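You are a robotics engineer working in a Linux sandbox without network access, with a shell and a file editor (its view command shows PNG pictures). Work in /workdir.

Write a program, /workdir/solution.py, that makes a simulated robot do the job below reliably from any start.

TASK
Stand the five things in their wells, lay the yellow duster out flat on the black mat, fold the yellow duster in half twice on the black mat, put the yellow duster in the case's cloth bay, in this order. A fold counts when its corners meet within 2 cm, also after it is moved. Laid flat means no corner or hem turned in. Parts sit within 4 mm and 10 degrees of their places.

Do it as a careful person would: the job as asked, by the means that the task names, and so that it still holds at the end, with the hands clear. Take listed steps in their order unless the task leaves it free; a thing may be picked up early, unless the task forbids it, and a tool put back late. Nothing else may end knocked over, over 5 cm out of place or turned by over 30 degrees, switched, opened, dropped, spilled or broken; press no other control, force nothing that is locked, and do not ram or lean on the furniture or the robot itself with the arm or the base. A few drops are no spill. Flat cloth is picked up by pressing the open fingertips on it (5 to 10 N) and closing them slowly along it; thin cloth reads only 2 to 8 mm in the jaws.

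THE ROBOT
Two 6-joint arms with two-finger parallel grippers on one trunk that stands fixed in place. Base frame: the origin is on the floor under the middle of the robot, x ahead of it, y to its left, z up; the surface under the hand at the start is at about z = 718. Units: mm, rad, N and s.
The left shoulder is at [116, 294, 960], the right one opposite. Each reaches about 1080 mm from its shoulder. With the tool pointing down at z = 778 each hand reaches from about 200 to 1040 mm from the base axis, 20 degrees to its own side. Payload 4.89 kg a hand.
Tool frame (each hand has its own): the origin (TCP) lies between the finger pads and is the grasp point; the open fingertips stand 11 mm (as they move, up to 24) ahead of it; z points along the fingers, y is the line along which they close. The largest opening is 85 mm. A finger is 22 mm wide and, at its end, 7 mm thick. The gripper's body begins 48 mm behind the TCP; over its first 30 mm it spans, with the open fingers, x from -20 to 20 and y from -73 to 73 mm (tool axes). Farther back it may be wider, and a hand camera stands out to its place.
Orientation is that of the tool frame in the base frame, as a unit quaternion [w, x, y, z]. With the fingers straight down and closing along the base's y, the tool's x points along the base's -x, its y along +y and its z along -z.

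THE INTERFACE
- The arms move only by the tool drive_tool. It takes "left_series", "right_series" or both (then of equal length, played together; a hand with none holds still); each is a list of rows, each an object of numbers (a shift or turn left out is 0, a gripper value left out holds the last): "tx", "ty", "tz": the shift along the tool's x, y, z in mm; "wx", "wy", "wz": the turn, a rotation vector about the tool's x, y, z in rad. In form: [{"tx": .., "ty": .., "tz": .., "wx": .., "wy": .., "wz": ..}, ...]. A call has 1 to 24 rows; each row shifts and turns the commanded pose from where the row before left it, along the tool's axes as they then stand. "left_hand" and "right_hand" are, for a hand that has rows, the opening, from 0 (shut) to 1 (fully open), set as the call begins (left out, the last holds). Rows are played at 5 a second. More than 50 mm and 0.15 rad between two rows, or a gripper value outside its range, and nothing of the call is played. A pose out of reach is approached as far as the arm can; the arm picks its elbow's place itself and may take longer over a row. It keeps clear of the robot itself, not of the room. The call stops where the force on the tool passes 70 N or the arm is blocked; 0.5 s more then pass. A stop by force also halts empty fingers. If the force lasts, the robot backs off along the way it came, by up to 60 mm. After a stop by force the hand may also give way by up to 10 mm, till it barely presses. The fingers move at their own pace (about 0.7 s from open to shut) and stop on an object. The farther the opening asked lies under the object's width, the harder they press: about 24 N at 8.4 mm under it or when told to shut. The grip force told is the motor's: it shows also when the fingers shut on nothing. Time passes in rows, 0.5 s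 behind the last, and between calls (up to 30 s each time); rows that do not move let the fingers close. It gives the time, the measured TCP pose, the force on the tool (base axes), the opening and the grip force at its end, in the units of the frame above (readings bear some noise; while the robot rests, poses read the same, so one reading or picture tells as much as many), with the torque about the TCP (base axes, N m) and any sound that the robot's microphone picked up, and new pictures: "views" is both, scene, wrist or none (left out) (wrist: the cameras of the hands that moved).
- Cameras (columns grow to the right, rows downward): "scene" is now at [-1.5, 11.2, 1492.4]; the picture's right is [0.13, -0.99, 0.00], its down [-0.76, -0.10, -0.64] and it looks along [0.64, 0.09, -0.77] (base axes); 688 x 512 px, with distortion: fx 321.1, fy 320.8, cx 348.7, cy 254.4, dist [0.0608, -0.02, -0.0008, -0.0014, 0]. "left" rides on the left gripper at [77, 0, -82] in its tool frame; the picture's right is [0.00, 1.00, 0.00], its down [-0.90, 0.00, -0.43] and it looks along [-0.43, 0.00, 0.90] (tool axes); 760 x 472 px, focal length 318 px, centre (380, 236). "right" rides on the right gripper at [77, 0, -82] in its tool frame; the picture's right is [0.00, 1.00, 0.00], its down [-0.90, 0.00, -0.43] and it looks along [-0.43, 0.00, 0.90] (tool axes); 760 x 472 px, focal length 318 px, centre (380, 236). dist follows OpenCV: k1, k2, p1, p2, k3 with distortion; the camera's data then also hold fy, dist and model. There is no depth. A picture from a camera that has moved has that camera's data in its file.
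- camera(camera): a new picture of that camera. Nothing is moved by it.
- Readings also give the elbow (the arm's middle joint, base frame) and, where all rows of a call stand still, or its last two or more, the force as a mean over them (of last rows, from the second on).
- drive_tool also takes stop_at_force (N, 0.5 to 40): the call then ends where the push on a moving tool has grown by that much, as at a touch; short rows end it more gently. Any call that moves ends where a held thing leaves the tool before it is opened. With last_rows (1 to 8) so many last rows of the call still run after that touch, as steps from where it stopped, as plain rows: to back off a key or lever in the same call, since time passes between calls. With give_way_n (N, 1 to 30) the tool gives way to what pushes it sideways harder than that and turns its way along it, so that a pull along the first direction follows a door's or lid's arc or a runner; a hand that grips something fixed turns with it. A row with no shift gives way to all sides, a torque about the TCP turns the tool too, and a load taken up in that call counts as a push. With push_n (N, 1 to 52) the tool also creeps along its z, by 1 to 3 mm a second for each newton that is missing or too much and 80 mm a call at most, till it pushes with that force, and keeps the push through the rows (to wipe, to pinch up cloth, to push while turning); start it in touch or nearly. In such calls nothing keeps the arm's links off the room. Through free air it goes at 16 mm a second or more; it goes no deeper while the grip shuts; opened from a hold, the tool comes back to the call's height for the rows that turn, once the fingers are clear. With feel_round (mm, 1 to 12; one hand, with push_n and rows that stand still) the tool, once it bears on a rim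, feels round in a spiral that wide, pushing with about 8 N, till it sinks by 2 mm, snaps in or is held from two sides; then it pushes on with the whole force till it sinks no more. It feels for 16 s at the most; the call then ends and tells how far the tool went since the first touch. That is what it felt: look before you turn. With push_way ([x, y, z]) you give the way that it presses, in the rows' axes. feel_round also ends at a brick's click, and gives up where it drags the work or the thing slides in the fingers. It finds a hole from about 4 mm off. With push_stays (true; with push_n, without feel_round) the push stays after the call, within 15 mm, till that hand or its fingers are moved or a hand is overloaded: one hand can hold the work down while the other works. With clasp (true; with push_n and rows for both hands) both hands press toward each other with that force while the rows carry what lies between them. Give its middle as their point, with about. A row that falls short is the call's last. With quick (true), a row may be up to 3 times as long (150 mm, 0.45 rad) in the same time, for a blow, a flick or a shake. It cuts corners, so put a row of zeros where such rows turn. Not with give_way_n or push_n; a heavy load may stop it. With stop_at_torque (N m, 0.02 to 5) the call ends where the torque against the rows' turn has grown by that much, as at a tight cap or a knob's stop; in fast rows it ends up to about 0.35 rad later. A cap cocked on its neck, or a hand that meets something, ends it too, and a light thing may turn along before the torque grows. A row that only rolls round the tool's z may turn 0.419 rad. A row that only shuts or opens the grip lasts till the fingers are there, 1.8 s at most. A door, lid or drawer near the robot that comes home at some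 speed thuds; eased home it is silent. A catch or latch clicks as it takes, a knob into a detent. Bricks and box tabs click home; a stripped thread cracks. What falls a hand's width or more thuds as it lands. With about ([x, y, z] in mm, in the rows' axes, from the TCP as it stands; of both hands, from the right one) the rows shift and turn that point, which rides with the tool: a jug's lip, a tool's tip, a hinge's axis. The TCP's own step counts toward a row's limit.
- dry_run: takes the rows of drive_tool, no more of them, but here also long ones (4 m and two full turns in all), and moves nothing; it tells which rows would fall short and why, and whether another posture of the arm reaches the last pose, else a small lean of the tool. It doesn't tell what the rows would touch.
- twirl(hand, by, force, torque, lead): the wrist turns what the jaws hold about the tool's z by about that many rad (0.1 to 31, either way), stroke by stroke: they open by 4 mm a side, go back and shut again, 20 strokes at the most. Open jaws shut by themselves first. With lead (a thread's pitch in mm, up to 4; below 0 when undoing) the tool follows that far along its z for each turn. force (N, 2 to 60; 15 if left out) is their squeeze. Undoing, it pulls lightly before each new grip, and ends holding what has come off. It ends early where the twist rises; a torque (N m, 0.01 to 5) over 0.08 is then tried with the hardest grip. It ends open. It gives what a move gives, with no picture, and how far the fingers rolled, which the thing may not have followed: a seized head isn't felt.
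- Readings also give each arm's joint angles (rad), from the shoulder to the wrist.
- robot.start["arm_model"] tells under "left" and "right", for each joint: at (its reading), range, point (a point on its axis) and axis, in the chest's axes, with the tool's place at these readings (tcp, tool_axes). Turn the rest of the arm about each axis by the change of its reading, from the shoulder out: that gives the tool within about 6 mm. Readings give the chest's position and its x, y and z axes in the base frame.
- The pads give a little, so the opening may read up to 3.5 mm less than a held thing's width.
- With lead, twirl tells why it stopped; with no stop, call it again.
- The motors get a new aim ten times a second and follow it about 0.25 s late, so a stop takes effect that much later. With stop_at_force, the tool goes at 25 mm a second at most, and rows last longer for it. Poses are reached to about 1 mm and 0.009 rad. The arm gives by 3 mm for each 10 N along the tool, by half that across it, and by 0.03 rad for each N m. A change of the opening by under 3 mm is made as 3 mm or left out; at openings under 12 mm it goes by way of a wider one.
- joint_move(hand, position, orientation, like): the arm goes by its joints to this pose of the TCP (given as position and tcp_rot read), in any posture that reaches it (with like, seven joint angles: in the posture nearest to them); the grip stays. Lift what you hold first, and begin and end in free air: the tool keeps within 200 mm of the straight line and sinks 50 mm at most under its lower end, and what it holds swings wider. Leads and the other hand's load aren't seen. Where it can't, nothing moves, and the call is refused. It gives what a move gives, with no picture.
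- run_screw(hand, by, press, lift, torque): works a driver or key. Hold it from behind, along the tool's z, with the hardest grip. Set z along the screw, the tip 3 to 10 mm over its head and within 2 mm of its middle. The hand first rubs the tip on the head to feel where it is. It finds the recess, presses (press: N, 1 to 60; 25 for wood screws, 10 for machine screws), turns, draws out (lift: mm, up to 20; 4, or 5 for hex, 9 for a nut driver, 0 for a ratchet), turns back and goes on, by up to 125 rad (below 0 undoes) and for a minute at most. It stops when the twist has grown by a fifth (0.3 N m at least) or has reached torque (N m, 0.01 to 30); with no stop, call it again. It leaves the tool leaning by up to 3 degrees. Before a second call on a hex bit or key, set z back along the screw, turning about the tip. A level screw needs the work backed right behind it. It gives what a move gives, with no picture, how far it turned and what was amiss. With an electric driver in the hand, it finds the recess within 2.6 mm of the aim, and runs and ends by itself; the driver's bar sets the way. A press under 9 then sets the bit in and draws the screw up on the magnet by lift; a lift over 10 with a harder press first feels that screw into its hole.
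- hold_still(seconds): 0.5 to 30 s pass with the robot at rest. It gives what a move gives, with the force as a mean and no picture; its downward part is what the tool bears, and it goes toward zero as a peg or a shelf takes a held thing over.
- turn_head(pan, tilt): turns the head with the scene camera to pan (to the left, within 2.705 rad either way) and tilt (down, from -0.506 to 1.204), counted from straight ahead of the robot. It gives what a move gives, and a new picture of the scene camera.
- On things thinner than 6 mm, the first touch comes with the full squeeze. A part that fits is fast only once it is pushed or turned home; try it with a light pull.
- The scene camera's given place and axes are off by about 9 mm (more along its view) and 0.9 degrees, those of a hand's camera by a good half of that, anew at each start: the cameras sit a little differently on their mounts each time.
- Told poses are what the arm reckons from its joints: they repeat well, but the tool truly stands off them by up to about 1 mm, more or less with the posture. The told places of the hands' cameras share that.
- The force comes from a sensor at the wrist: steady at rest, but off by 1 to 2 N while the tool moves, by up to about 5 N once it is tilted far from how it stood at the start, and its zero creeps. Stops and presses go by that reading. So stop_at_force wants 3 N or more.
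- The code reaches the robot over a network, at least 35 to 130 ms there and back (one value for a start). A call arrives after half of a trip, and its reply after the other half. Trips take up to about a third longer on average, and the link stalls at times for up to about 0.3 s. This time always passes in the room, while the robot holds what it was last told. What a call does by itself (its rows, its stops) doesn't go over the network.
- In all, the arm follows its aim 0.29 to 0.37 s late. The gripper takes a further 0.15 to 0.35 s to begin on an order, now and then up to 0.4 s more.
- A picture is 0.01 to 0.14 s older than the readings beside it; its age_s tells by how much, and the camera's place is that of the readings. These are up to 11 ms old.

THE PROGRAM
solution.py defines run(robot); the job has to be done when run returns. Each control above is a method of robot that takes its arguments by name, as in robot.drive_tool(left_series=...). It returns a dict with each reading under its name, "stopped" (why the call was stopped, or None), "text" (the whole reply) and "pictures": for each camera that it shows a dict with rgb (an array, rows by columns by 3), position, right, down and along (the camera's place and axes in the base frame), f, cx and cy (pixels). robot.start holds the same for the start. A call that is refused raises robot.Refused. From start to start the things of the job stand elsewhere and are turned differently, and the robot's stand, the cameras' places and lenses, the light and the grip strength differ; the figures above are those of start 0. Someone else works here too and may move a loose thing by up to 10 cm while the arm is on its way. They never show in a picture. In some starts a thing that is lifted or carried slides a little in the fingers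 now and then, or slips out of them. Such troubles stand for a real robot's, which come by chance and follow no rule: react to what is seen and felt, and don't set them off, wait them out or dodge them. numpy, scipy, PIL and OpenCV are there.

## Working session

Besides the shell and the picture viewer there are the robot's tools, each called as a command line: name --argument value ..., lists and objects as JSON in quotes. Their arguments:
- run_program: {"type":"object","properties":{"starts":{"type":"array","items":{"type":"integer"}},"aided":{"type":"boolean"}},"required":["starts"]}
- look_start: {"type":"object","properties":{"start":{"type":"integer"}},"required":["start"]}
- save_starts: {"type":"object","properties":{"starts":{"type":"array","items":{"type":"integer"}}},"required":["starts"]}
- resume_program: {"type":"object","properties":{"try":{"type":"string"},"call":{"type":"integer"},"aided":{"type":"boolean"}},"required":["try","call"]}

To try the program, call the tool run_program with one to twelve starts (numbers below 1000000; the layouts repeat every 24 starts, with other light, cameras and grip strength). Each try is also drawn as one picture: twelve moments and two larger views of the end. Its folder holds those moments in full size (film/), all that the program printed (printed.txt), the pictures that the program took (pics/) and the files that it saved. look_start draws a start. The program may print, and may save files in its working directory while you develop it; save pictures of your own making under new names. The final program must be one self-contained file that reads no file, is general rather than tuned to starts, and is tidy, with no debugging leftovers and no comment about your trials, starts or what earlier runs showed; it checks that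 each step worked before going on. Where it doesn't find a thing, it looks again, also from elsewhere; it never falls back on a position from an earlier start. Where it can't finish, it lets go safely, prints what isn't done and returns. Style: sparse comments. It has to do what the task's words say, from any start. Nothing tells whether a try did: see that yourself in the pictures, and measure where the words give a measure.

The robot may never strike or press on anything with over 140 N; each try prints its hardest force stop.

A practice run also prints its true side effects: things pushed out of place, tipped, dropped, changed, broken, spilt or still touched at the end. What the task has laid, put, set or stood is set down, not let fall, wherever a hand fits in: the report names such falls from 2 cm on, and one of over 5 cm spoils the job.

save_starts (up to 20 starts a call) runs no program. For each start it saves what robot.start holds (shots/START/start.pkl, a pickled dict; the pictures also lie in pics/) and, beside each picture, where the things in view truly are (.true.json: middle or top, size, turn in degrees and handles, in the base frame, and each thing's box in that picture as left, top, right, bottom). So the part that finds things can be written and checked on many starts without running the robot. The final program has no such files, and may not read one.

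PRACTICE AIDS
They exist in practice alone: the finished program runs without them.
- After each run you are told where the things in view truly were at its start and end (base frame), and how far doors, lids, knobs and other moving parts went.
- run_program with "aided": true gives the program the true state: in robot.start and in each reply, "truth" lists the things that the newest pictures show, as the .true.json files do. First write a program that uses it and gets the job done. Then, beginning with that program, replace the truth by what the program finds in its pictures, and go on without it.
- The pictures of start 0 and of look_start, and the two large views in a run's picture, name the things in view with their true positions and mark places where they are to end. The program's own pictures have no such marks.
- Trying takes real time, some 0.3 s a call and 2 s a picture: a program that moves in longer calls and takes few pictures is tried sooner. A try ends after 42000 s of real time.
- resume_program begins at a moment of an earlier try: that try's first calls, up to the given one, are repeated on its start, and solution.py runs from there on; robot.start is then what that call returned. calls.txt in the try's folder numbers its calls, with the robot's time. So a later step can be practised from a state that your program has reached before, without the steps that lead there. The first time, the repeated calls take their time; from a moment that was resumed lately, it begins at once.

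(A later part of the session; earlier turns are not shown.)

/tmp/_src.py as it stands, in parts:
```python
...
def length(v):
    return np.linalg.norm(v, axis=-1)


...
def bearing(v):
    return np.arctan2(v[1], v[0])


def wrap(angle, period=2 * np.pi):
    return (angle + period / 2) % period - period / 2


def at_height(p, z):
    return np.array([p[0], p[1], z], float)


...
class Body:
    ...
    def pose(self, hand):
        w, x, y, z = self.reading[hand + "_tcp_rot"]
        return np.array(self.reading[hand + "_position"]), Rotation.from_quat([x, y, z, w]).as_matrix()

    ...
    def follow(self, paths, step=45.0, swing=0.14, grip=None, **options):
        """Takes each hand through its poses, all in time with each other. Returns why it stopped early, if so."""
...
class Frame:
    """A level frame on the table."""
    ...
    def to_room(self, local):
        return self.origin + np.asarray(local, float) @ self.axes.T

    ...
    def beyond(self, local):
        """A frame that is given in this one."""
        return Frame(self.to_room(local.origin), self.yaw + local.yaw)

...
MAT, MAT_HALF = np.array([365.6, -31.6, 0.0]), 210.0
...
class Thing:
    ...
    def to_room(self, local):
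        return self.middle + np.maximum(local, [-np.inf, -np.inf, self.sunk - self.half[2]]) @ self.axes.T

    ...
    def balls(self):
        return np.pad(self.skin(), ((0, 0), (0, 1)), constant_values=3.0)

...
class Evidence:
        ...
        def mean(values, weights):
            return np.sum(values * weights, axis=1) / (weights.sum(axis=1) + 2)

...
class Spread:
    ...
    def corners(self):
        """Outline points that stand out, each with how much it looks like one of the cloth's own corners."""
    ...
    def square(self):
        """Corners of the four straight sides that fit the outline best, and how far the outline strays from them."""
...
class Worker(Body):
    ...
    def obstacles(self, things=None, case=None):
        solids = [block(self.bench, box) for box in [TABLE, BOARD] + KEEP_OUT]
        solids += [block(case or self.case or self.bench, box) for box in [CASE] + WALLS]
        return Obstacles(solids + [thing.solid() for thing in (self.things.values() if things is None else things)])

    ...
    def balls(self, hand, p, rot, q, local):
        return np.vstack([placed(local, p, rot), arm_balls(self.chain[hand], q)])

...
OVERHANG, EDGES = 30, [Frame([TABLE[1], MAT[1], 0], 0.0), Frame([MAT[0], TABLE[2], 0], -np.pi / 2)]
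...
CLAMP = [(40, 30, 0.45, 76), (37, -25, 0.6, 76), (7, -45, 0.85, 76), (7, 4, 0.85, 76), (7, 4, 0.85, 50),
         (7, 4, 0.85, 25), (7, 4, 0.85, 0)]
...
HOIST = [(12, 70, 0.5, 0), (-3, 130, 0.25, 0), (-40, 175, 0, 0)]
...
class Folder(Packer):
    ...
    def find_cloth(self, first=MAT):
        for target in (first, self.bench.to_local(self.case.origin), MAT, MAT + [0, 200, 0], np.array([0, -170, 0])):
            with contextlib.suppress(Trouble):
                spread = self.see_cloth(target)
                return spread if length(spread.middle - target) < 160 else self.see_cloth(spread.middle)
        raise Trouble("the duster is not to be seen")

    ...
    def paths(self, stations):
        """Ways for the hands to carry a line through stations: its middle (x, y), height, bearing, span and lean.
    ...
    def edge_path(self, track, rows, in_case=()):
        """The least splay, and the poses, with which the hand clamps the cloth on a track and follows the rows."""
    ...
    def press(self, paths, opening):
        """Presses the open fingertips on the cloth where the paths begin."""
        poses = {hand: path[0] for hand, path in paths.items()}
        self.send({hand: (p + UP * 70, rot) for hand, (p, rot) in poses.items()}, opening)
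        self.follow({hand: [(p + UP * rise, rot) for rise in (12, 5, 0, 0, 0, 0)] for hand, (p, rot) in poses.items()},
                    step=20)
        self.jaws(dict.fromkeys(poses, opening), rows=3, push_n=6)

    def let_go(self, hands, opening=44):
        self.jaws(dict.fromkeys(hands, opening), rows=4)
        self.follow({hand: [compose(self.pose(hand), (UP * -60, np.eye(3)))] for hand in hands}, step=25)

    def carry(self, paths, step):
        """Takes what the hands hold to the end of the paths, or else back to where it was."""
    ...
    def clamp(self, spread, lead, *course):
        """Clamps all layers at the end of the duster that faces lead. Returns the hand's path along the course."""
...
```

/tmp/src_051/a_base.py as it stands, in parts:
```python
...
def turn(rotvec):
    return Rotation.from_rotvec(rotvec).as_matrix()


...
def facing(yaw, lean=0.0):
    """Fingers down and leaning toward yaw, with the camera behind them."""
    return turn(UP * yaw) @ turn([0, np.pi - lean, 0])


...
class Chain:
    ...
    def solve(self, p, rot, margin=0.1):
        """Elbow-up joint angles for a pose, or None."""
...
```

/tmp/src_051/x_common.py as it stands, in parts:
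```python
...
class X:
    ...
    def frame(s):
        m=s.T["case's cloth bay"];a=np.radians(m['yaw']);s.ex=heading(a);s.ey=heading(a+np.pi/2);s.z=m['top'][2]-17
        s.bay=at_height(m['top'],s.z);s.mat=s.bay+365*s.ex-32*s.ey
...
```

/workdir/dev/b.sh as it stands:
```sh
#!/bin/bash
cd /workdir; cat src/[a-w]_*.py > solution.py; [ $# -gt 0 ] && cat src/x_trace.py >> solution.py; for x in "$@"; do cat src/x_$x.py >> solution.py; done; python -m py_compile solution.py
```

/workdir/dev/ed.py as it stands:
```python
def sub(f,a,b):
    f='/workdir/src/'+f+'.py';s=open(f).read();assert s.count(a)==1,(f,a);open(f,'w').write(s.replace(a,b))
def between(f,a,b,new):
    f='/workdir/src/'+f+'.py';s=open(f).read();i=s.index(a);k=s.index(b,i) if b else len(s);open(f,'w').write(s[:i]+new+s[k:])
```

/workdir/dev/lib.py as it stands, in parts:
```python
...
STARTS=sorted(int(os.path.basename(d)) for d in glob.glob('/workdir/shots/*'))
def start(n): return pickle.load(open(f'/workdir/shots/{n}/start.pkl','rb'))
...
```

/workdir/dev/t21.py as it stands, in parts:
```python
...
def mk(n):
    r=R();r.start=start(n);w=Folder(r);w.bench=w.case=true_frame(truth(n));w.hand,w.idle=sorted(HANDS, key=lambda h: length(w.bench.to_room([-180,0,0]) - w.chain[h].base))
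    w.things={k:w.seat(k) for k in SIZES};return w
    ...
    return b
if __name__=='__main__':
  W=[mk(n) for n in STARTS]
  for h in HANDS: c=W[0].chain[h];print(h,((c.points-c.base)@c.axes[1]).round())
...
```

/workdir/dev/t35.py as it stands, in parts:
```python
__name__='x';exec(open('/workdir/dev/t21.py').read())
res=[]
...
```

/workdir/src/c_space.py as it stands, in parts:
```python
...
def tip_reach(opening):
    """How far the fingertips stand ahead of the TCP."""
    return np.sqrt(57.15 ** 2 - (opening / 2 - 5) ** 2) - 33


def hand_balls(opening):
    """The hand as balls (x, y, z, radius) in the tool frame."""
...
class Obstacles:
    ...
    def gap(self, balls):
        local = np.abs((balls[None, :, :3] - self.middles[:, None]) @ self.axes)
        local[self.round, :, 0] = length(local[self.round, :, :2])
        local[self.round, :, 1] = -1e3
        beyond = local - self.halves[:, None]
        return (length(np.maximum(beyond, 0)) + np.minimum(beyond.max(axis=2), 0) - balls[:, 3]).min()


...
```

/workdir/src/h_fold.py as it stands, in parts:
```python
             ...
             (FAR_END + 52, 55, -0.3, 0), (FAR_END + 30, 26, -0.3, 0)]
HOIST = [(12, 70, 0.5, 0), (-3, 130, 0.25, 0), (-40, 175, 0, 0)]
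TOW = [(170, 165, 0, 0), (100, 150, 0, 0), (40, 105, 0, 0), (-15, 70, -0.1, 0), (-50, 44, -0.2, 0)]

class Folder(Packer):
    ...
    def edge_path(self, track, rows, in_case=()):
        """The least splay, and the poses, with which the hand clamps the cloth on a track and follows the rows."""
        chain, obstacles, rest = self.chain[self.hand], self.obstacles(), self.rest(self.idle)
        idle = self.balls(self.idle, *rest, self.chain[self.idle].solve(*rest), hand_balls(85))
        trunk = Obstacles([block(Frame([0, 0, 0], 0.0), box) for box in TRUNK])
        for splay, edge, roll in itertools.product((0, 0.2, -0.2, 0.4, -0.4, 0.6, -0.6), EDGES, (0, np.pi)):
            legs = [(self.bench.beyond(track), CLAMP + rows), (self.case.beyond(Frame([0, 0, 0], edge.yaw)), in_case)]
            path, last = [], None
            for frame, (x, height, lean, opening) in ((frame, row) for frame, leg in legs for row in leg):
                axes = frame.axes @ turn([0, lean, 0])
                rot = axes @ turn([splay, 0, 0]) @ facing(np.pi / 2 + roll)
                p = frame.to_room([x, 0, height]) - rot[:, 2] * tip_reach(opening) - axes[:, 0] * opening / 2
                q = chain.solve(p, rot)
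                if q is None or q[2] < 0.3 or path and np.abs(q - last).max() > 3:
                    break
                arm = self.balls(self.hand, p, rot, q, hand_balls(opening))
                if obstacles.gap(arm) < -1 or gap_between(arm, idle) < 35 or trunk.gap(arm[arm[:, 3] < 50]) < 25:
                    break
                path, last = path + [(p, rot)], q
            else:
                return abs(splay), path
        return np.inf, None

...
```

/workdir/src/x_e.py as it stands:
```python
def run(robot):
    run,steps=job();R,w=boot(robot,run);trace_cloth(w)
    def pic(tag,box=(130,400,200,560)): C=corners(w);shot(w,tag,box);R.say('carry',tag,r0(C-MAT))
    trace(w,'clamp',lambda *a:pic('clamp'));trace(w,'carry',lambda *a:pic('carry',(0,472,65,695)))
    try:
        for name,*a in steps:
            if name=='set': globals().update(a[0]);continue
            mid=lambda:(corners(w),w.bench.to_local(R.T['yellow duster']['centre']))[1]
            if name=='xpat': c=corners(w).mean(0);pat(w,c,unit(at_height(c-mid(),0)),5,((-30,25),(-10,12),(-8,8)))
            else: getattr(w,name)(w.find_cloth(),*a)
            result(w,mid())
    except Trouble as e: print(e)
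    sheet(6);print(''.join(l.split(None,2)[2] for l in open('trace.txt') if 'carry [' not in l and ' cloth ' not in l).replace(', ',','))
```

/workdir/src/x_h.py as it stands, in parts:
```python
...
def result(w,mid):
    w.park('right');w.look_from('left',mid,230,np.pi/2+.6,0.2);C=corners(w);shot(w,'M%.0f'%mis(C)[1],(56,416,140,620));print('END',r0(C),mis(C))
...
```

```bash
cd /workdir && cat dev/t21.py | head -20; python - <<'E'
exec(open('dev/ed.py').read())
sub('h_fold','''        for splay, edge, roll in itertools.product((0, 0.2, -0.2, 0.4, -0.4, 0.6, -0.6), EDGES, (0, np.pi)):
            legs = [(self.bench.beyond(track), CLAMP + rows), (self.case.beyond(Frame([0, 0, 0], edge.yaw)), in_case)]''','''        tows = [self.case.beyond(Frame([0, 0, 0], yaw)) for yaw in (np.pi, np.pi / 2, -np.pi / 2)
                if abs(wrap(yaw - track.yaw)) < 2]
        for splay, tow, roll in itertools.product((0, 0.2, -0.2, 0.4, -0.4, 0.6, -0.6), tows, (0, np.pi)):
            legs = [(self.bench.beyond(track), CLAMP + rows), (tow, in_case)]''')
sub('h_fold','''(-40, 175, 0, 0)]
TOW = [(170, 165, 0, 0), (100, 150, 0, 0), (40, 105, 0, 0), (-15, 70, -0.1, 0), (-50, 44, -0.2, 0)]''','''(-40, 215, 0, 0)]
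TOW = [(-175, 215, 0, 0), (-175, 170, 0, 0), (-100, 150, 0, 0), (-40, 105, 0, 0), (15, 70, 0.2, 0), (58, 40, 0.4, 0)]''')
E
cat > dev/t45.py <<'E'
exec(open('/workdir/dev/t21.py').read().split('\nif __name__')[0].split('\nfor ')[0])
import collections
C=collections.Counter()
for n in STARTS:
    w=mk(n);o=[]
    for e in EDGES:
        o.append(min(w.edge_path(e.beyond(Frame([0,y,0],0.)),HOIST,TOW)[0] for y in(-100,-50,0,50,100)))
    C[tuple(o)]+=1
    if min(o)>1: print(n,end=' ')
print(C)
E
time python dev/t45.py
```

```text
exec(open('/workdir/dev/lib.py').read())
class R: pass
def mk(n):
    r=R();r.start=start(n);w=Folder(r);w.bench=w.case=true_frame(truth(n));w.hand,w.idle=sorted(HANDS, key=lambda h: length(w.bench.to_room([-180,0,0]) - w.chain[h].base))
    w.things={k:w.seat(k) for k in SIZES};return w
def best(w,row,splay):
    b=-99
    for sides in((-1,1),(1,-1)):
        for P in itertools.product(*(w.hand_paths(h,s,splay,[row]) for h,s in zip(HANDS,sides))):
            b=max(b,gap_between(*[w.balls(h,*p[0],hand_balls(0)) for h,p in zip(HANDS,P)]))
    return b
if __name__=='__main__':
  W=[mk(n) for n in STARTS]
  for h in HANDS: c=W[0].chain[h];print(h,((c.points-c.base)@c.axes[1]).round())
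  for name,(x,y,h,a) in dict(right=(272,0,120,90),right_b=(272,80,120,90),right_f=(272,-80,120,90),mid90=(0,40,26,90),left90=(-100,20,42,90),front=(0,-296,120,0),front_l=(-60,-296,120,0),front_r=(80,-296,120,0),mid0=(0,0,26,0)).items():
    for sp in(0.1,0.2,0.3,0.4):
        print(name,sp,np.percentile([best(w,(MAT[0]+x,MAT[1]+y,h,np.radians(a),116,0),sp) for w in W],[3,10,25,50,90]).round())
5 6 12 44 47 68 116 1004 2003 2004 2012 2015 2021 2022 2034 Counter({(inf, 0.2): 26, (inf, 0.4): 22, (inf, inf): 15, (0.4, inf): 13, (0.2, inf): 6, (0.4, 0.2): 3, (0, 0): 2, (0, inf): 1})
real	0m53.866s
user	0m53.834s
sys	0m0.144s
```

```bash
cd /workdir && cat > dev/t46.py <<'E'
exec(open('/workdir/dev/t21.py').read().split('\nif __name__')[0])
for n in(5,6,12,1004):
    w=mk(n);c=w.chain[w.hand];ob=w.obstacles()
    if n==5: print(c.__dict__.keys(), [j['range'] for j in start(n)['arm_model']['left']['joints']])
    for e in EDGES:
      for splay,roll in itertools.product((0.2,-.2,.4,-.4),(0,np.pi)):
        def Q(frame,rows):
            o=[]
            for x,h,l,op in rows:
                axes=frame.axes@turn([0,l,0]);rot=axes@turn([splay,0,0])@facing(np.pi/2+roll);p=frame.to_room([x,0,h])-rot[:,2]*tip_reach(op)-axes[:,0]*op/2
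                q=c.solve(p,rot);o.append(None if q is None else (round(q[5],1) if ob.gap(w.balls(w.hand,p,rot,q,hand_balls(op)))>-1 else 'ob'))
            return o
        a=Q(w.bench.beyond(e),CLAMP+HOIST)
        if None in a or 'ob' in a: continue
        print(n,round(e.yaw,1),splay,round(roll),a[-1],[(round(y,1),Q(w.case.beyond(Frame([0,0,0],y)),TOW)[::5]) for y in(np.pi,np.pi/2,-np.pi/2)])
E
python dev/t46.py | sed 's/np.float64//g'; grep -n "def follow" -A42 src/a_base.py; grep -n "def travel" -A40 src/c_space.py
```

```text
168:    def follow(self, paths, step=45.0, swing=0.14, grip=None, **options):
169-        """Takes each hand through its poses, all in time with each other. Returns why it stopped early, if so."""
170-        rows, aims = {h: [] for h in paths}, {h: [] for h in paths}
171-        last = {h: self.pose(h) for h in paths}
172-        for goals in zip(*paths.values()):
173-            legs = {h: (p - last[h][0], rotvec(last[h][1].T @ rot)) for h, (p, rot) in zip(paths, goals)}
174-            count = int(max(max(length(s) / step, length(w) / swing) for s, w in legs.values())) + 1
175-            for h, (shift, spin) in legs.items():
176-                for i in range(count):
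177-                    local = (last[h][1] @ turn(spin * i / count)).T @ shift
178-                    values = np.concatenate([local, spin]) / count
179-                    rows[h].append(dict(zip(ROW, values.tolist())))
180-                    aims[h].append(last[h][0] + shift * (i + 1) / count)
181-            last = dict(zip(paths, goals))
182-        openings = {h + "_hand": float(np.clip(mm / 85, 0, 1)) for h, mm in (grip or {}).items()}
183-        for first in range(0, len(next(iter(rows.values()))), 24):
184-            stopped = self.drive(**{h + "_series": r[first:first + 24] for h, r in rows.items()}, **openings, **options)
185-            if stopped:
186-                return stopped
187-            if any(length(self.pose(h)[0] - aims[h][first:first + 24][-1]) > 15 for h in paths):
188-                return "an arm fell short"
189-            openings = {}
190-        return None
191-
192-    def move(self, hand, p, rot=None, grip=None, **options):
193-        rot = self.pose(hand)[1] if rot is None else rot
194-        return self.follow({hand: [(p, rot)]}, grip=None if grip is None else {hand: grip}, **options)
195-
196-    def jaws(self, openings, rows=1, **options):
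197-        series = {h + "_series": [STILL] * rows for h in openings}
198-        return self.drive(**series, **{h + "_hand": float(np.clip(mm / 85, 0, 1)) for h, mm in openings.items()},
199-                          **options)Traceback (most recent call last):
  File "/workdir/dev/t46.py", line 4, in <module>
    if n==5: print(c.__dict__.keys(), [j['range'] for j in start(n)['arm_model']['left']['joints']])
                                                           ~~~~~~~~~~~~~~~~~~~~~~~~~~~~~^^^^^^^^^^
KeyError: 'joints'
```

```bash
cd /workdir && sed -i "s/\['left'\]\['joints'\]/['left']['joint'] if 0/; /if n==5/d" dev/t46.py && python dev/t46.py | sed 's/np.float64//g'; grep -n "^class Chain" -A62 src/a_base.py; grep -hn "def travel" -A42 src/*.py
```

```text
5 0.0 0.2 0 0.2 [(3.1, [(2.8), None]), (1.6, [(1.0), None]), (-1.6, [None, (-2.3)])]
5 0.0 0.4 0 0.2 [(3.1, [None, None]), (1.6, [(1.0), None]), (-1.6, [None, (-2.4)])]
5 -1.6 0.2 0 -1.8 [(3.1, [(2.8), None]), (1.6, [(1.0), None]), (-1.6, [None, (-2.3)])]
5 -1.6 0.2 3 1.3 [(3.1, [(-0.3), None]), (1.6, [(-2.2), None]), (-1.6, [None, (0.9)])]
5 -1.6 -0.2 0 -1.6 [(3.1, [(2.8), (2.4)]), (1.6, [(0.8), None]), (-1.6, [None, (-2.1)])]
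5 -1.6 -0.2 3 1.5 [(3.1, [(-0.4), (-0.7)]), (1.6, [(-2.3), None]), (-1.6, [None, (1.0)])]
5 -1.6 0.4 0 -1.9 [(3.1, [None, None]), (1.6, [(1.0), None]), (-1.6, [None, (-2.4)])]
5 -1.6 0.4 3 1.2 [(3.1, [None, None]), (1.6, [(-2.1), None]), (-1.6, [None, (0.7)])]
5 -1.6 -0.4 0 -1.5 [(3.1, [(2.8), (2.5)]), (1.6, [(0.7), None]), (-1.6, [None, (-2.1)])]
5 -1.6 -0.4 3 1.6 [(3.1, [(-0.4), (-0.7)]), (1.6, [(-2.4), None]), (-1.6, [None, (1.1)])]
6 0.0 0.2 0 -0.1 [(3.1, [(2.6), None]), (1.6, [(0.7), None]), (-1.6, [None, (-2.6)])]
6 0.0 -0.2 0 -0.1 [(3.1, [(2.5), (2.2)]), (1.6, [(0.6), None]), (-1.6, [None, (-2.4)])]
6 0.0 0.4 0 -0.1 [(3.1, [(2.7), None]), (1.6, [(0.7), (1.0)]), (-1.6, [None, (-2.7)])]
6 0.0 -0.4 0 -0.1 [(3.1, [(2.5), (2.2)]), (1.6, [(0.5), None]), (-1.6, [None, (-2.3)])]
6 -1.6 0.4 3 0.8 [(3.1, [(-0.5), None]), (1.6, [(-2.4), (-2.2)]), (-1.6, [None, (0.5)])]
12 0.0 0.2 0 0.1 [(3.1, [(2.8), None]), (1.6, [(0.9), None]), (-1.6, [None, (-2.3)])]
12 0.0 0.4 0 0.1 [(3.1, [None, None]), (1.6, [(0.9), None]), (-1.6, [None, (-2.5)])]
12 -1.6 0.2 0 -1.9 [(3.1, [(2.8), None]), (1.6, [(0.9), None]), (-1.6, [None, (-2.3)])]
12 -1.6 0.2 3 1.3 [(3.1, [(-0.4), None]), (1.6, [(-2.2), None]), (-1.6, [None, (0.8)])]
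12 -1.6 -0.2 0 -1.7 [(3.1, [(2.7), (2.4)]), (1.6, [(0.8), None]), (-1.6, [None, (-2.2)])]
12 -1.6 -0.2 3 1.5 [(3.1, [(-0.4), (-0.8)]), (1.6, [(-2.4), None]), (-1.6, [None, (1.0)])]
12 -1.6 0.4 0 -2.0 [(3.1, [None, None]), (1.6, [(0.9), None]), (-1.6, [None, (-2.5)])]
12 -1.6 0.4 3 1.1 [(3.1, [None, None]), (1.6, [(-2.2), None]), (-1.6, [None, (0.7)])]
12 -1.6 -0.4 0 -1.6 [(3.1, [(2.7), (2.4)]), (1.6, [(0.7), None]), (-1.6, [None, (-2.1)])]
12 -1.6 -0.4 3 1.6 [(3.1, [(-0.4), (-0.7)]), (1.6, [(-2.4), None]), (-1.6, [None, (1.0)])]
1004 0.0 0.2 0 0.1 [(3.1, [(2.8), None]), (1.6, [(1.0), None]), (-1.6, [None, (-2.3)])]
1004 0.0 0.4 0 0.1 [(3.1, [None, None]), (1.6, [(1.0), None]), (-1.6, [None, (-2.4)])]
1004 -1.6 0.2 0 -1.8 [(3.1, [(2.8), None]), (1.6, [(1.0), None]), (-1.6, [None, (-2.3)])]
1004 -1.6 0.2 3 1.3 [(3.1, [(-0.3), None]), (1.6, [(-2.2), None]), (-1.6, [None, (0.9)])]
1004 -1.6 -0.2 0 -1.6 [(3.1, [(2.8), (2.4)]), (1.6, [(0.8), None]), (-1.6, [None, (-2.1)])]
1004 -1.6 -0.2 3 1.5 [(3.1, [(-0.3), (-0.7)]), (1.6, [(-2.3), None]), (-1.6, [None, (1.0)])]
1004 -1.6 0.4 0 -1.9 [(3.1, [None, None]), (1.6, [(1.0), None]), (-1.6, [None, (-2.4)])]
1004 -1.6 0.4 3 1.2 [(3.1, [None, None]), (1.6, [(-2.1), None]), (-1.6, [None, (0.7)])]
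1004 -1.6 -0.4 0 -1.5 [(3.1, [(2.8), (2.5)]), (1.6, [(0.8), None]), (-1.6, [None, (-2.0)])]
1004 -1.6 -0.4 3 1.6 [(3.1, [(-0.4), (-0.7)]), (1.6, [(-2.4), None]), (-1.6, [None, (1.1)])]
79:class Chain:
80-    """Kinematic model of one arm."""
81-    JOINTS = [0, 1, 3, 4, 5, 6]
82-
83-    def __init__(self, model, chest):
84-        self.zero = np.array(model["at"])[self.JOINTS]
85-        self.range = np.array(model["range"])[self.JOINTS]
86-        self.points = np.array(model["point"])[self.JOINTS] + chest
87-        self.axes = np.array([unit(a) for a in np.array(model["axis"])[self.JOINTS]])
88-        self.skews = [np.cross(np.eye(3), a) for a in self.axes]
89-        self.tcp = np.array(model["tcp"]) + chest
90-        self.tool = Rotation.from_matrix(np.array(model["tool_axes"]).T).as_matrix()
91-        self.base = self.points[0]
92-        lateral, out = self.axes[1], np.cross(self.axes[1], UP)
93-        wrist = self.points[4] + self.axes[4] * ((self.points[5] - self.points[4]) @ self.axes[4])
94-        self.upper, self.fore = [length(np.cross(v, lateral)) for v in np.diff(self.points[1:4], axis=0)]
95-        self.link, self.hand = length(wrist - self.points[4]), length(self.tcp - wrist)
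96-        self.side = (wrist - self.base) @ lateral
97-        self.signs = np.sign([self.axes[0][2], 1, 1, 1, self.axes[4] @ out, self.axes[5][2]])
98-        self.zero_posture = self.posture(self.tcp, self.tool)
99-
100-    def forward(self, q):
101-        rot, shift, points, axes = np.eye(3), np.zeros(3), [], []
102-        for point, axis, skew, angle in zip(self.points, self.axes, self.skews, q - self.zero):
103-            points.append(rot @ point + shift)
104-            axes.append(rot @ axis)
105-            rot = rot @ (np.eye(3) + np.sin(angle) * skew + (1 - np.cos(angle)) * skew @ skew)
106-            shift = points[-1] - rot @ point
107-        return rot @ self.tcp + shift, rot @ self.tool, np.array(points), np.array(axes)
108-
109-    def solve(self, p, rot, margin=0.1):
110-        """Elbow-up joint angles for a pose, or None."""
111-        angles = self.posture(p, rot)
112-        if angles is None:
113-            return None
114-        q = self.zero + (angles - self.zero_posture) * self.signs
115-        q[5] = wrap(q[5])
116-        return q if np.all((q > self.range[:, 0] + margin) & (q < self.range[:, 1] - margin)) else None
117-
118-    def posture(self, p, rot):
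119-        wrist = p - rot[:, 2] * self.hand - self.base
120-        span = length(wrist[:2])
121-        if span < abs(self.side) + 60:
122-            return None
123-        yaw = bearing(wrist) - np.arcsin(self.side / span)
124-        local = np.array([heading(yaw), heading(yaw + np.pi / 2), UP])
125-        wrist, (x, _, z) = local @ wrist, (local @ rot).T
126-        if abs(z[1]) > 0.95:
127-            return None
128-        link = unit([-z[2], 0, z[0]])
129-        out, _, high = wrist - link * self.link
130-        cosine = (out ** 2 + high ** 2 - self.upper ** 2 - self.fore ** 2) / (2 * self.upper * self.fore)
131-        if abs(cosine) > 1:
132-            return None
133-        elbow = np.arccos(cosine)
134-        rise = np.arctan2(high, out) + np.arctan2(self.fore * np.sin(elbow), self.upper + self.fore * cosine)
135-        roll = np.arctan2(-link @ (local @ rot[:, 1]), -link @ x)
136-        return np.array([yaw, -rise, elbow, np.arctan2(link[2], link[0]) - rise + elbow, np.arcsin(z[1]), roll])
137-
138-
139-class Body:
140-    """The robot, with its latest readings and straight-line moves."""
141-
58:    def travel(self, hand, p, rot, grip=None, load=None, **options):
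59-        """Goes to a pose through free air. load gives balls for what the hand carries."""
60-        chain, other = self.chain[hand], HANDS[hand == "left"]
61-        local = np.vstack([hand_balls(self.width(hand)), hand_balls(self.width(hand) if grip is None else grip)]
62-                          + ([] if load is None else [load]))
63-        obstacles = self.obstacles()
64-        idle = self.balls(other, *self.pose(other), self.joints(other), hand_balls(self.width(other)))
65-
66-        def gap(pose):
67-            q = chain.solve(*pose, margin=-0.05)
68-            if q is None:
69-                return -np.inf
70-            balls = self.balls(hand, *pose, q, local)
71-            return min(obstacles.gap(balls), gap_between(balls, idle) - 20)
72-
73-        if gap(self.pose(hand)) == -np.inf:
74-            self.move(hand, self.pose(hand)[0] + unit(chain.base + UP * 100 - self.pose(hand)[0]) * 40)
75-        start = self.pose(hand)
76-        ends, gaps = np.array([start[0], p]), np.array([max(gap(start), -40), max(gap((p, rot)), 0)])
77-        for margin in (20, 6):
78-            for way in self.ways(hand, start, (p, rot)):
79-                if all(gap(pose) > min(margin, *(gaps - 2 + length(ends - pose[0]) * np.where(gaps < 0, 0.7, 0.1)))
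80-                       for pose in way):
81-                    way = [b for a, b in zip([start] + way, way)
82-                           if length(a[0] - b[0]) > 0.05 or not np.allclose(a[1], b[1], atol=1e-3)] or way[-1:]
83-                    return self.follow({hand: way}, grip=None if grip is None else {hand: grip}, **options)
84-        raise Trouble(f"there is no free way for the {hand} hand")
85-
86-    def vantage(self, hand, target, distance, yaw, lean=0.0):
87-        """A pose within reach, as near as may be to the one asked, from which the hand's camera sees the target."""
88-        chain, obstacles = self.chain[hand], self.obstacles()
89-        outward = unit(at_height(target - chain.base, 0))
90-        for farther, tip in itertools.product((0, 50, 110), np.arange(0, 0.9, 0.08)):
91-            rot = turn(np.cross(outward, UP) * tip) @ facing(yaw, lean)
92-            p = target - rot @ (LENS + unit([-0.36, 0, 0.93]) * (distance + farther))
93-            q = chain.solve(p, rot, margin=0.25)
94-            if q is not None and obstacles.gap(self.balls(hand, p, rot, q, hand_balls(85))) > 25:
95-                return p, rot
96-        return None
97-
98-    def look_from(self, hand, target, distance, yaw, lean=0.0):
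99-        """Pictures of a place on the bench: one, or none where the hand can't get there."""
100-        pose = self.vantage(hand, self.bench.to_room(target), distance, self.bench.yaw + yaw, lean)
```

```bash
cd /workdir && cat > dev/t45.py <<'E'
exec(open('/workdir/dev/t21.py').read().split('\nif __name__')[0])
import collections
for l in map(float,sys.argv[1:]):
  C=collections.Counter();T=[(-175, 215, 0, 0), (-175, 170, 0, 0), (-40, 105, min(l,0), 0), (50, 44, l, 0)]
  for n in STARTS:
    w=mk(n);o=[]
    for e in EDGES:
        o.append(min(w.edge_path(e.beyond(Frame([0,y,0],0.)),HOIST,T)[0] for y in(-100,0,100)))
    C[tuple(o)]+=1
    if min(o)>1: print(n,end=' ')
  print(l,dict(C))
E
python dev/t45.py 0.2 -0.1 & python dev/t45.py 0 0.1; wait
```

```text
0.0 {(0, 0): 37, (0.4, 0): 9, (0.2, 0): 10, (inf, 0.2): 11, (inf, 0): 9, (0, 0.2): 9, (0, inf): 1, (inf, 0.4): 2}
2034 0.1 {(0.2, 0): 15, (0.2, 0.2): 4, (0.4, 0.2): 8, (inf, 0.2): 13, (0, 0): 21, (inf, 0): 5, (0, 0.2): 9, (0.4, 0): 7, (0, inf): 1, (inf, 0.4): 4, (inf, inf): 1}
5 2034 0.2 {(0.4, 0): 16, (0.4, 0.2): 11, (inf, inf): 2, (0.2, 0): 6, (0, 0): 15, (inf, 0.2): 14, (0, inf): 6, (inf, 0): 3, (inf, 0.4): 11, (0, 0.2): 4}
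-0.1 {(0, 0): 47, (inf, 0.2): 8, (inf, 0): 9, (0.2, 0): 2, (0, 0.2): 9, (0.4, 0): 7, (0, 0.4): 1, (0.4, 0.2): 3, (0.2, 0.2): 2}
```

```bash
cd /workdir && python - <<'E'
exec(open('dev/ed.py').read())
sub('h_fold','(15, 70, 0.2, 0), (58, 40, 0.4, 0)]','(15, 70, 0.05, 0), (54, 38, 0.1, 0)]')
sub('x_e',"            mid=","            if name=='track': w.track=EDGES[a[0]];continue\n            mid=")
E
dev/b.sh h e; rm -f dev/shots.pkl; for s in 5 13 19; do echo "079_start$s [('track',1),('stow',)]"; done > dev/which; grep -c . runs/079_start5/calls.txt; sed -n 255,266p runs/079_start5/calls.txt
```

```text
318
255 585.3 s drive_tool
256 586.1 s drive_tool
257 586.2 s camera
258 589.0 s drive_tool
259 589.8 s drive_tool
260 589.9 s camera
261 594.1 s drive_tool
262 595.0 s drive_tool
263 595.0 s camera
264 599.3 s drive_tool
265 600.1 s drive_tool
266 600.2 s camera
```

resume_program --try "079_start5" --call 257 --aided true

```text
start 5: the program ran to its end; ended at 681 s after 51 calls; force stops 0; side effects: none; picture: runs/080_start5/film.png
truly, at the start (base frame, mm): brass slide middle [828.0, 479.0, 746.0], turned 26.0 degrees; fret paste tin middle [807.0, 389.0, 748.0], turned 176.0 degrees; pocket tuner middle [641.0, 182.0, 751.0], turned -132.0 degrees; gloss cleaner bottle middle [675.0, 233.0, 770.0], turned -123.0 degrees; string oil bottle middle [623.0, 127.0, 762.0], turned -153.0 degrees; yellow duster middle [626.0, -118.0, 735.0], its own corners [[565.0, -161.0, 717.0], [635.0, -106.0, 717.0], [752.0, -70.0, 717.0], [596.0, -171.0, 728.0]], 27% lying open; black mat top [556.0, -129.0, 716.0], turned 47.0 degrees; case's cloth bay top [831.0, 114.0, 733.0], turned -133.0 degrees; coiled lead middle [848.0, -534.0,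 1126.0], turned -43.0 degrees; care case job board middle [836.0, 204.0, 722.0], turned -133.0 degrees
truly, at the end (base frame, mm): brass slide middle [919.0, 226.0, 770.0], turned 67.0 degrees; fret paste tin middle [968.0, 278.0, 760.0], turned 166.0 degrees; pocket tuner middle [898.0, 300.0, 763.0], turned -133.0 degrees; gloss cleaner bottle middle [1025.0, 228.0, 782.0], turned -164.0 degrees; string oil bottle middle [978.0, 175.0, 774.0], turned -82.0 degrees; yellow duster middle [835.0, 120.0, 740.0], its own corners [[820.0, 16.0, 735.0], [837.0, 18.0, 737.0], [843.0, 19.0, 734.0], [794.0, 37.0, 738.0]], 24% lying open; black mat top [556.0, -129.0, 716.0], turned 47.0 degrees; case's cloth bay top [829.0, 111.0, 733.0], turned -133.0 degrees; care case job board middle [837.0, 204.0, 722.0], turned -133.0 degrees; care case middle [877.0, 163.0, 744.0], turned -133.0 degrees; coiled lead middle [848.0, -534.0, 1126.0], turned -43.0 degrees; coiled lead middle [837.0, -401.0, 1276.0], turned -133.0 degrees
truly, parts that move: cassette winder crank turns from 0 (shut) to 360 (open) degrees: -0 at the start, -0 to -0 on the way, -0 at the end
079_start5 [('track',1),('stow',)]
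END [[78, 60, 19], [65, 71, 21], [60, 74, 18], [81, 26, 22]] [33.6, 52.4]
pinch [('l',[-108,-271,22],4.1)]
carry splay -90 11
carry clamp [[-175,-117,3],[-186,-127,4],[-183,-124,1],[-165,-129,6]]
SHORT left hand out of reach,approached as far as the arm can: row 3 (row 3: joint 3 at its end (1 is at the shoulder); short by 21.0 mm and 0.0 rad)
fold stow
```

resume_program --try "079_start13" --call 337 --aided true

```text
start 13: the program ran to its end; ended at 864 s after 51 calls; force stops 0; side effects: none; picture: runs/081_start13/film.png
truly, at the start (base frame, mm): brass slide middle [881.0, 414.0, 756.0], turned 144.0 degrees; fret paste tin middle [726.0, 219.0, 746.0], turned 18.0 degrees; pocket tuner middle [836.0, 288.0, 749.0], turned -24.0 degrees; gloss cleaner bottle middle [769.0, 344.0, 756.0], turned -59.0 degrees; string oil bottle middle [631.0, 207.0, 748.0], turned -159.0 degrees; yellow duster middle [623.0, -138.0, 733.0], its own corners [[548.0, -189.0, 715.0], [632.0, -130.0, 715.0], [742.0, -101.0, 715.0], [592.0, -197.0, 720.0]], 28% lying open; black mat top [581.0, -145.0, 714.0], turned 44.0 degrees; case's cloth bay top [868.0, 83.0, 731.0], turned -136.0 degrees; coiled lead middle [847.0, -431.0, 1274.0], turned -136.0 degrees; plectrum middle [706.0, 722.0, 754.0], turned -98.0 degrees; pick dish middle [718.0, 733.0, 759.0], turned 44.0 degrees; plectrum middle [725.0, 747.0, 754.0], turned -98.0 degrees; coiled lead middle [851.0, -565.0, 1124.0], turned -46.0 degrees
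truly, at the end (base frame, mm): brass slide middle [964.0, 191.0, 768.0], turned 127.0 degrees; fret paste tin middle [1016.0, 240.0, 758.0], turned 38.0 degrees; pocket tuner middle [948.0, 267.0, 761.0], turned 44.0 degrees; gloss cleaner bottle middle [1070.0, 187.0, 780.0], turned -78.0 degrees; string oil bottle middle [1019.0, 139.0, 772.0], turned -170.0 degrees; yellow duster middle [874.0, 88.0, 737.0], its own corners [[867.0, -19.0, 735.0], [874.0, -14.0, 734.0], [887.0, -14.0, 732.0], [859.0, -10.0, 738.0]], 27% lying open; black mat top [581.0, -145.0, 714.0], turned 44.0 degrees; case's cloth bay top [868.0, 83.0, 731.0], turned -136.0 degrees; care case job board middle [879.0, 174.0, 720.0], turned -136.0 degrees; care case middle [919.0, 132.0, 742.0], turned -136.0 degrees; coiled lead middle [851.0, -565.0, 1124.0], turned -46.0 degrees; coiled lead middle [847.0, -431.0, 1274.0], turned -136.0 degrees
truly, parts that move: cassette winder crank turns from 0 (shut) to 360 (open) degrees: -0 at the start, -0 to -0 on the way, -0 at the end
079_start13 [('track',1),('stow',)]
END [[71, 74, 22], [62, 75, 21], [53, 84, 19], [71, 62, 25]] [13.2, 28.9]
pinch [('l',[-63,-272,20],7.6)]
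carry splay -90 0
carry clamp [[-137,-116,12],[-144,-128,10],[-144,-122,2],[-137,-128,9]]
fold stow
```

View /workdir/dev/m1.png

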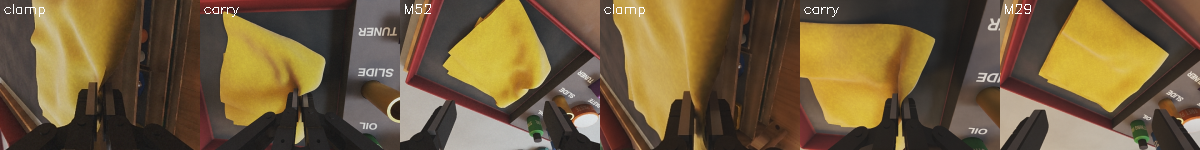

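```bash
cd /workdir; python - <<'E'
exec(open('dev/ed.py').read())
sub('x_e',"            else: getattr(w,name)","""            elif name=='A':
                w.carry({w.hand:w.clamp(w.find_cloth(),w.track.yaw+np.pi,HOIST,TOW)},18);w.let_go([w.hand])
            else: getattr(w,name)""")
E
dev/b.sh h e; rm -f dev/shots.pkl; for s in 5 13 19; do echo "079_start$s [('track',1),('A',)]"; done > dev/which
```

```text
(no output)
```

resume_program --try "079_start5" --call 257 --aided true

```text
start 5: the program ran to its end; ended at 698 s after 54 calls; force stops 0; side effects: none; picture: runs/082_start5/film.png
truly, at the start (base frame, mm): brass slide middle [828.0, 479.0, 746.0], turned 26.0 degrees; fret paste tin middle [807.0, 389.0, 748.0], turned 176.0 degrees; pocket tuner middle [641.0, 182.0, 751.0], turned -132.0 degrees; gloss cleaner bottle middle [675.0, 233.0, 770.0], turned -123.0 degrees; string oil bottle middle [623.0, 127.0, 762.0], turned -153.0 degrees; yellow duster middle [626.0, -118.0, 735.0], its own corners [[565.0, -161.0, 717.0], [635.0, -106.0, 717.0], [752.0, -70.0, 717.0], [596.0, -171.0, 728.0]], 27% lying open; black mat top [556.0, -129.0, 716.0], turned 47.0 degrees; case's cloth bay top [831.0, 114.0, 733.0], turned -133.0 degrees; coiled lead middle [848.0, -534.0, 1126.0], turned -43.0 degrees; care case job board middle [836.0, 204.0, 722.0], turned -133.0 degrees
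truly, at the end (base frame, mm): brass slide middle [919.0, 226.0, 770.0], turned 67.0 degrees; fret paste tin middle [968.0, 278.0, 760.0], turned 166.0 degrees; pocket tuner middle [898.0, 300.0, 763.0], turned -133.0 degrees; gloss cleaner bottle middle [1025.0, 228.0, 782.0], turned -164.0 degrees; string oil bottle middle [978.0, 175.0, 774.0], turned -82.0 degrees; yellow duster middle [836.0, 120.0, 737.0], its own corners [[834.0, 230.0, 737.0], [827.0, 228.0, 736.0], [829.0, 227.0, 734.0], [854.0, 109.0, 740.0]], 27% lying open; black mat top [556.0, -129.0, 716.0], turned 47.0 degrees; case's cloth bay top [829.0, 111.0, 733.0], turned -133.0 degrees; care case job board middle [837.0, 204.0, 722.0], turned -133.0 degrees; care case middle [877.0, 163.0, 744.0], turned -133.0 degrees; coiled lead middle [848.0, -534.0, 1126.0], turned -43.0 degrees; coiled lead middle [837.0, -401.0, 1276.0], turned -133.0 degrees
079_start5 [('track',1),('A',)]
END [[-87, -77, 21], [-80, -81, 20], [-81, -79, 18], [-13, 20, 24]] [120.8, 122.7]
pinch [('l',[-109,-271,23],4.4)]
carry splay -89 11
carry clamp [[-30,-276,14],[-22,-267,8],[-25,-269,5],[-35,-271,15]]
SHORT left hand out of reach,approached as far as the arm can: row 2 (row 2: joint 3 at its end (1 is at the shoulder); short by 11.0 mm and 0.0 rad)
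```

resume_program --try "079_start13" --call 337 --aided true

```text
start 13: the program ran to its end; ended at 869 s after 52 calls; force stops 0; side effects: none; picture: runs/083_start13/film.png
truly, at the start (base frame, mm): brass slide middle [881.0, 414.0, 756.0], turned 144.0 degrees; fret paste tin middle [726.0, 219.0, 746.0], turned 18.0 degrees; pocket tuner middle [836.0, 288.0, 749.0], turned -24.0 degrees; gloss cleaner bottle middle [769.0, 344.0, 756.0], turned -59.0 degrees; string oil bottle middle [631.0, 207.0, 748.0], turned -159.0 degrees; yellow duster middle [623.0, -138.0, 733.0], its own corners [[548.0, -189.0, 715.0], [632.0, -130.0, 715.0], [742.0, -101.0, 715.0], [592.0, -197.0, 720.0]], 28% lying open; black mat top [581.0, -145.0, 714.0], turned 44.0 degrees; case's cloth bay top [868.0, 83.0, 731.0], turned -136.0 degrees; coiled lead middle [847.0, -431.0, 1274.0], turned -136.0 degrees; plectrum middle [706.0, 722.0, 754.0], turned -98.0 degrees; pick dish middle [718.0, 733.0, 759.0], turned 44.0 degrees; plectrum middle [725.0, 747.0, 754.0], turned -98.0 degrees; coiled lead middle [851.0, -565.0, 1124.0], turned -46.0 degrees
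truly, at the end (base frame, mm): brass slide middle [964.0, 191.0, 768.0], turned 127.0 degrees; fret paste tin middle [1016.0, 240.0, 758.0], turned 38.0 degrees; pocket tuner middle [948.0, 267.0, 761.0], turned 44.0 degrees; gloss cleaner bottle middle [1070.0, 187.0, 780.0], turned -78.0 degrees; string oil bottle middle [1019.0, 139.0, 772.0], turned -170.0 degrees; yellow duster middle [872.0, 91.0, 734.0], its own corners [[877.0, 197.0, 740.0], [874.0, 196.0, 739.0], [874.0, 195.0, 732.0], [870.0, 192.0, 739.0]], 27% lying open; black mat top [581.0, -145.0, 714.0], turned 44.0 degrees; case's cloth bay top [868.0, 83.0, 731.0], turned -136.0 degrees; care case job board middle [879.0, 174.0, 720.0], turned -136.0 degrees; care case middle [919.0, 132.0, 742.0], turned -136.0 degrees; coiled lead middle [851.0, -565.0, 1124.0], turned -46.0 degrees; coiled lead middle [847.0, -431.0, 1274.0], turned -136.0 degrees
079_start13 [('track',1),('A',)]
END [[-85, -76, 27], [-82, -77, 26], [-82, -76, 19], [-77, -77, 26]] [8.6, 8.8]
pinch [('l',[-62,-271,23],4.8)]
carry splay -91 0
carry clamp [[9,-279,17],[13,-269,12],[14,-276,2],[9,-272,14]]
```

View /workdir/dev/m1.png

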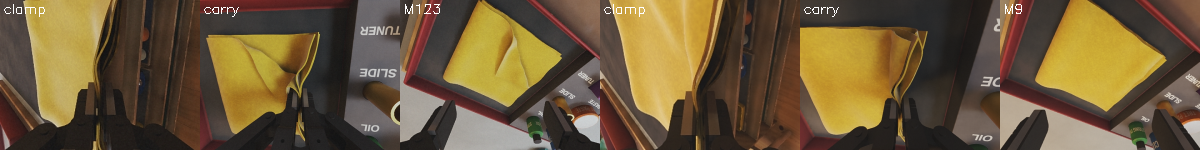

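```bash
cd /workdir; python - <<'E'
exec(open('dev/ed.py').read())
sub('x_e',"            else: getattr(w,name)","""            elif name=='B':
                def so(S,lead,track):
                    K=S.square()[0];c=corners(w).mean(0);i=length(K-c).argmin();near,far=K[i],K[i-2];m=(near+far)/2;askew=wrap(bearing(near-far)-track.yaw);goal=track.to_room([a[0]-length(near-far)/2,0,0])
                    P=next(P for yaw in(track.yaw+np.pi/2,track.yaw) for P in w.paths([(*p[:2],24,yaw+t,0,0) for p,t in[(m,askew),(MAT,askew),(MAT,0),(goal,0)]]))
                    w.press(P,60);w.follow({h:[(at_height(p,w.pose(h)[0][2]),r) for p,r in q] for h,q in P.items()},step=16,swing=.11,push_n=6);w.let_go(list(P),60);result(w,mid());return track
                w.slide_out=so
                w.carry({w.hand:w.clamp(w.find_cloth(),w.track.yaw,HOIST,TOW)},18);w.let_go([w.hand])
            else: getattr(w,name)""")
sub('h_fold','''for yaw in (np.pi, np.pi / 2, -np.pi / 2)
                if abs(wrap(yaw - track.yaw)) < 2]''','''for yaw in np.radians([135, -135, -45])]''')
between('h_fold','HOIST = ','\n\n\nclass','''HOIST = [(12, 70, 0.5, 0), (-10, 160, 0.25, 0), (-60, 260, 0, 0)]
TOW = [(-200, 260, 0, 0), (-200, 225, 0, 0), (-115, 200, 0, 0), (-50, 125, 0, 0), (20, 70, 0.05, 0), (82, 34, 0.1, 0)]''')
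E
dev/b.sh h e; rm -f dev/shots.pkl; for s in 5 5 13 19; do echo "079_start$s [('track',1),('B',46)]"; done > dev/which;  python dev/mock.py 079_start5 257 | tail -5
```

```text
079_start5 [('track',1),('B',46)]
the table's edges are out of reachTraceback (most recent call last):
  File "/workdir/dev/mock.py", line 18, in <module>
    try: G['run'](M())
         ~~~~~~~~^^^^^
  File "/workdir/solution.py", line 2085, in run
    sheet(6);print(''.join(l.split(None,2)[2] for l in open('trace.txt') if 'carry [' not in l and ' cloth ' not in l).replace(', ',','))
    ~~~~~^^^
  File "/workdir/solution.py", line 2018, in sheet
    cv2.imwrite('/workdir/dev/m1.png',np.vstack([np.hstack(IM[i:i+cols]) for i in range(0,len(IM),cols)]))
                                      ~~~~~~~~~^^^^^^^^^^^^^^^^^^^^^^^^^^^^^^^^^^^^^^^^^^^^^^^^^^^^^^^^^^
    return _nx.concatenate(arrs, 0, dtype=dtype, casting=casting)
           ~~~~~~~~~~~~~~~^^^^^^^^^^^^^^^^^^^^^^^^^^^^^^^^^^^^^^^
ValueError: need at least one array to concatenate
```

```bash
cd /workdir && python - <<'E'
s=open('dev/t46.py').read()
s=s.replace("for y in(np.pi,np.pi/2,-np.pi/2)","for y in np.radians([135,-135,-45])").replace("[::5]","").replace("in(5,6,12,1004)","in(5,6)").replace("(0.2,-.2,.4,-.4)","(0,0.2,-.2)")
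s+="print(c.range)\n"
open('dev/t46.py','w').write(s)
E
python dev/t46.py | sed 's/np.float64//g;s/[() ]//g;s/None/-/g'
```

```text
50.0000.1[2.4,[1.9,1.9,1.9,1.8,1.8,-],-2.4,[-,-,-2.8,-2.8,-2.9,-],-0.8,[-,-,-,-1.3,-1.3,-1.3]]
50.00.200.1[2.4,[2.0,2.0,1.9,1.9,1.9,-],-2.4,[-,-,-,-2.9,-,-],-0.8,[-,-,-,-1.4,-1.4,-1.4]]
5-1.600-1.7[2.4,[1.9,1.9,1.9,1.8,1.8,-],-2.4,[-,-,-2.8,-2.8,-2.9,-],-0.8,[-,-,-,-1.3,-1.3,-1.3]]
5-1.6031.4[2.4,[-1.2,-1.2,-1.3,-1.3,-1.3,-],-2.4,[-,-,0.4,0.3,0.2,0.1],-0.8,[-,-,-,1.8,1.8,1.9]]
5-1.60.20-1.8[2.4,[2.0,2.0,1.9,1.9,1.9,-],-2.4,[-,-,-,-2.9,-,-],-0.8,[-,-,-,-1.4,-1.4,-1.4]]
5-1.60.231.3[2.4,[-1.2,-1.2,-1.2,-1.2,-1.3,-],-2.4,[-,-,-,0.3,0.2,0.1],-0.8,[-,-,-,1.7,1.8,1.8]]
5-1.6-0.20-1.6[2.4,[1.8,1.8,1.8,1.8,1.8,1.7],-2.4,[-,-2.7,-2.7,-2.8,-2.9,-],-0.8,[-,-,-,-1.3,-1.2,-1.2]]
5-1.6-0.231.5[2.4,[-1.3,-1.3,-1.3,-1.4,-1.4,-1.4],-2.4,[-,0.5,0.4,0.3,0.2,0.1],-0.8,[-,-,-,1.9,1.9,1.9]]
60.000-0.1[2.4,[1.6,1.6,1.6,1.6,1.6,-],-2.4,[-,-,-,-,-,-],-0.8,[-,-,-,-1.5,-1.5,-1.5]]
60.00.20-0.1[2.4,[1.7,1.7,1.7,1.7,1.7,-],-2.4,[-,-,-,-,-,-],-0.8,[-,-,-,-1.6,-1.6,-1.6]]
60.0-0.20-0.1[2.4,[1.5,1.5,1.5,1.5,1.5,-],-2.4,[-2.9,-2.9,-,-,-,-],-0.8,[-,-,-,-1.5,-1.5,-1.5]]
[[-2.972.97]
[-1.661.95]
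[0.032.86]
[-1.154.76]
[-2.972.97]
[-3.053.05]]
```

```bash
cd /workdir && python - <<'E'
exec(open('dev/ed.py').read())
sub('h_fold','''        tows = [self.case.beyond(Frame([0, 0, 0], yaw)) for yaw in np.radians([135, -135, -45])]
        for splay, tow, roll in itertools.product((0, 0.2, -0.2, 0.4, -0.4, 0.6, -0.6), tows, (0, np.pi)):
            legs = [(self.bench.beyond(track), CLAMP + rows), (tow, in_case)]
''','''        legs = [(self.bench.beyond(track), CLAMP + rows), (self.case.beyond(Frame([0, 0, 0], -np.pi / 4)), in_case)]
        for splay, roll in itertools.product((0, 0.2, -0.2, 0.4, -0.4, 0.6, -0.6), (0, np.pi)):
''')
between('h_fold','HOIST = ','\n\n\nclass','''HOIST = [(12, 70, 0.6, 0), (-10, 160, 0.4, 0), (-70, 270, 0.3, 0)]
TOW = [(-115, 270, 0.4, 0), (-115, 230, 0.4, 0), (-65, 200, 0.4, 0), (5, 120, 0.4, 0), (50, 70, 0.5, 0), (85, 34, 0.6, 0)]''')
E
cat > dev/t45.py <<'E'
exec(open('/workdir/dev/t21.py').read().split('\nif __name__')[0])
import collections
C=collections.Counter()
for n in STARTS:
    w=mk(n);o=[min(w.edge_path(e.beyond(Frame([0,y,0],0.)),HOIST,TOW)[0] for y in(-100,0,100)) for e in EDGES]
    C[tuple(o)]+=1
    if min(o)>1: print(n,end=' ')
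print(dict(C))
E
python dev/t45.py;dev/b.sh h e; rm -f dev/shots.pkl; for s in 5 13 19; do echo "079_start$s [('track',1),('B',46)]"; done > dev/which
```

```text
3 19 43 47 67 1000 2003 2008 2011 2015 2017 2019 2021 2034 2035 {(0, 0): 32, (0.2, 0.2): 6, (0.4, 0.2): 4, (inf, inf): 15, (inf, 0.2): 7, (0.2, 0): 2, (0, 0.2): 9, (0.4, 0.4): 3, (0, 0.4): 1, (inf, 0): 7, (inf, 0.6): 1, (inf, 0.4): 1}
```

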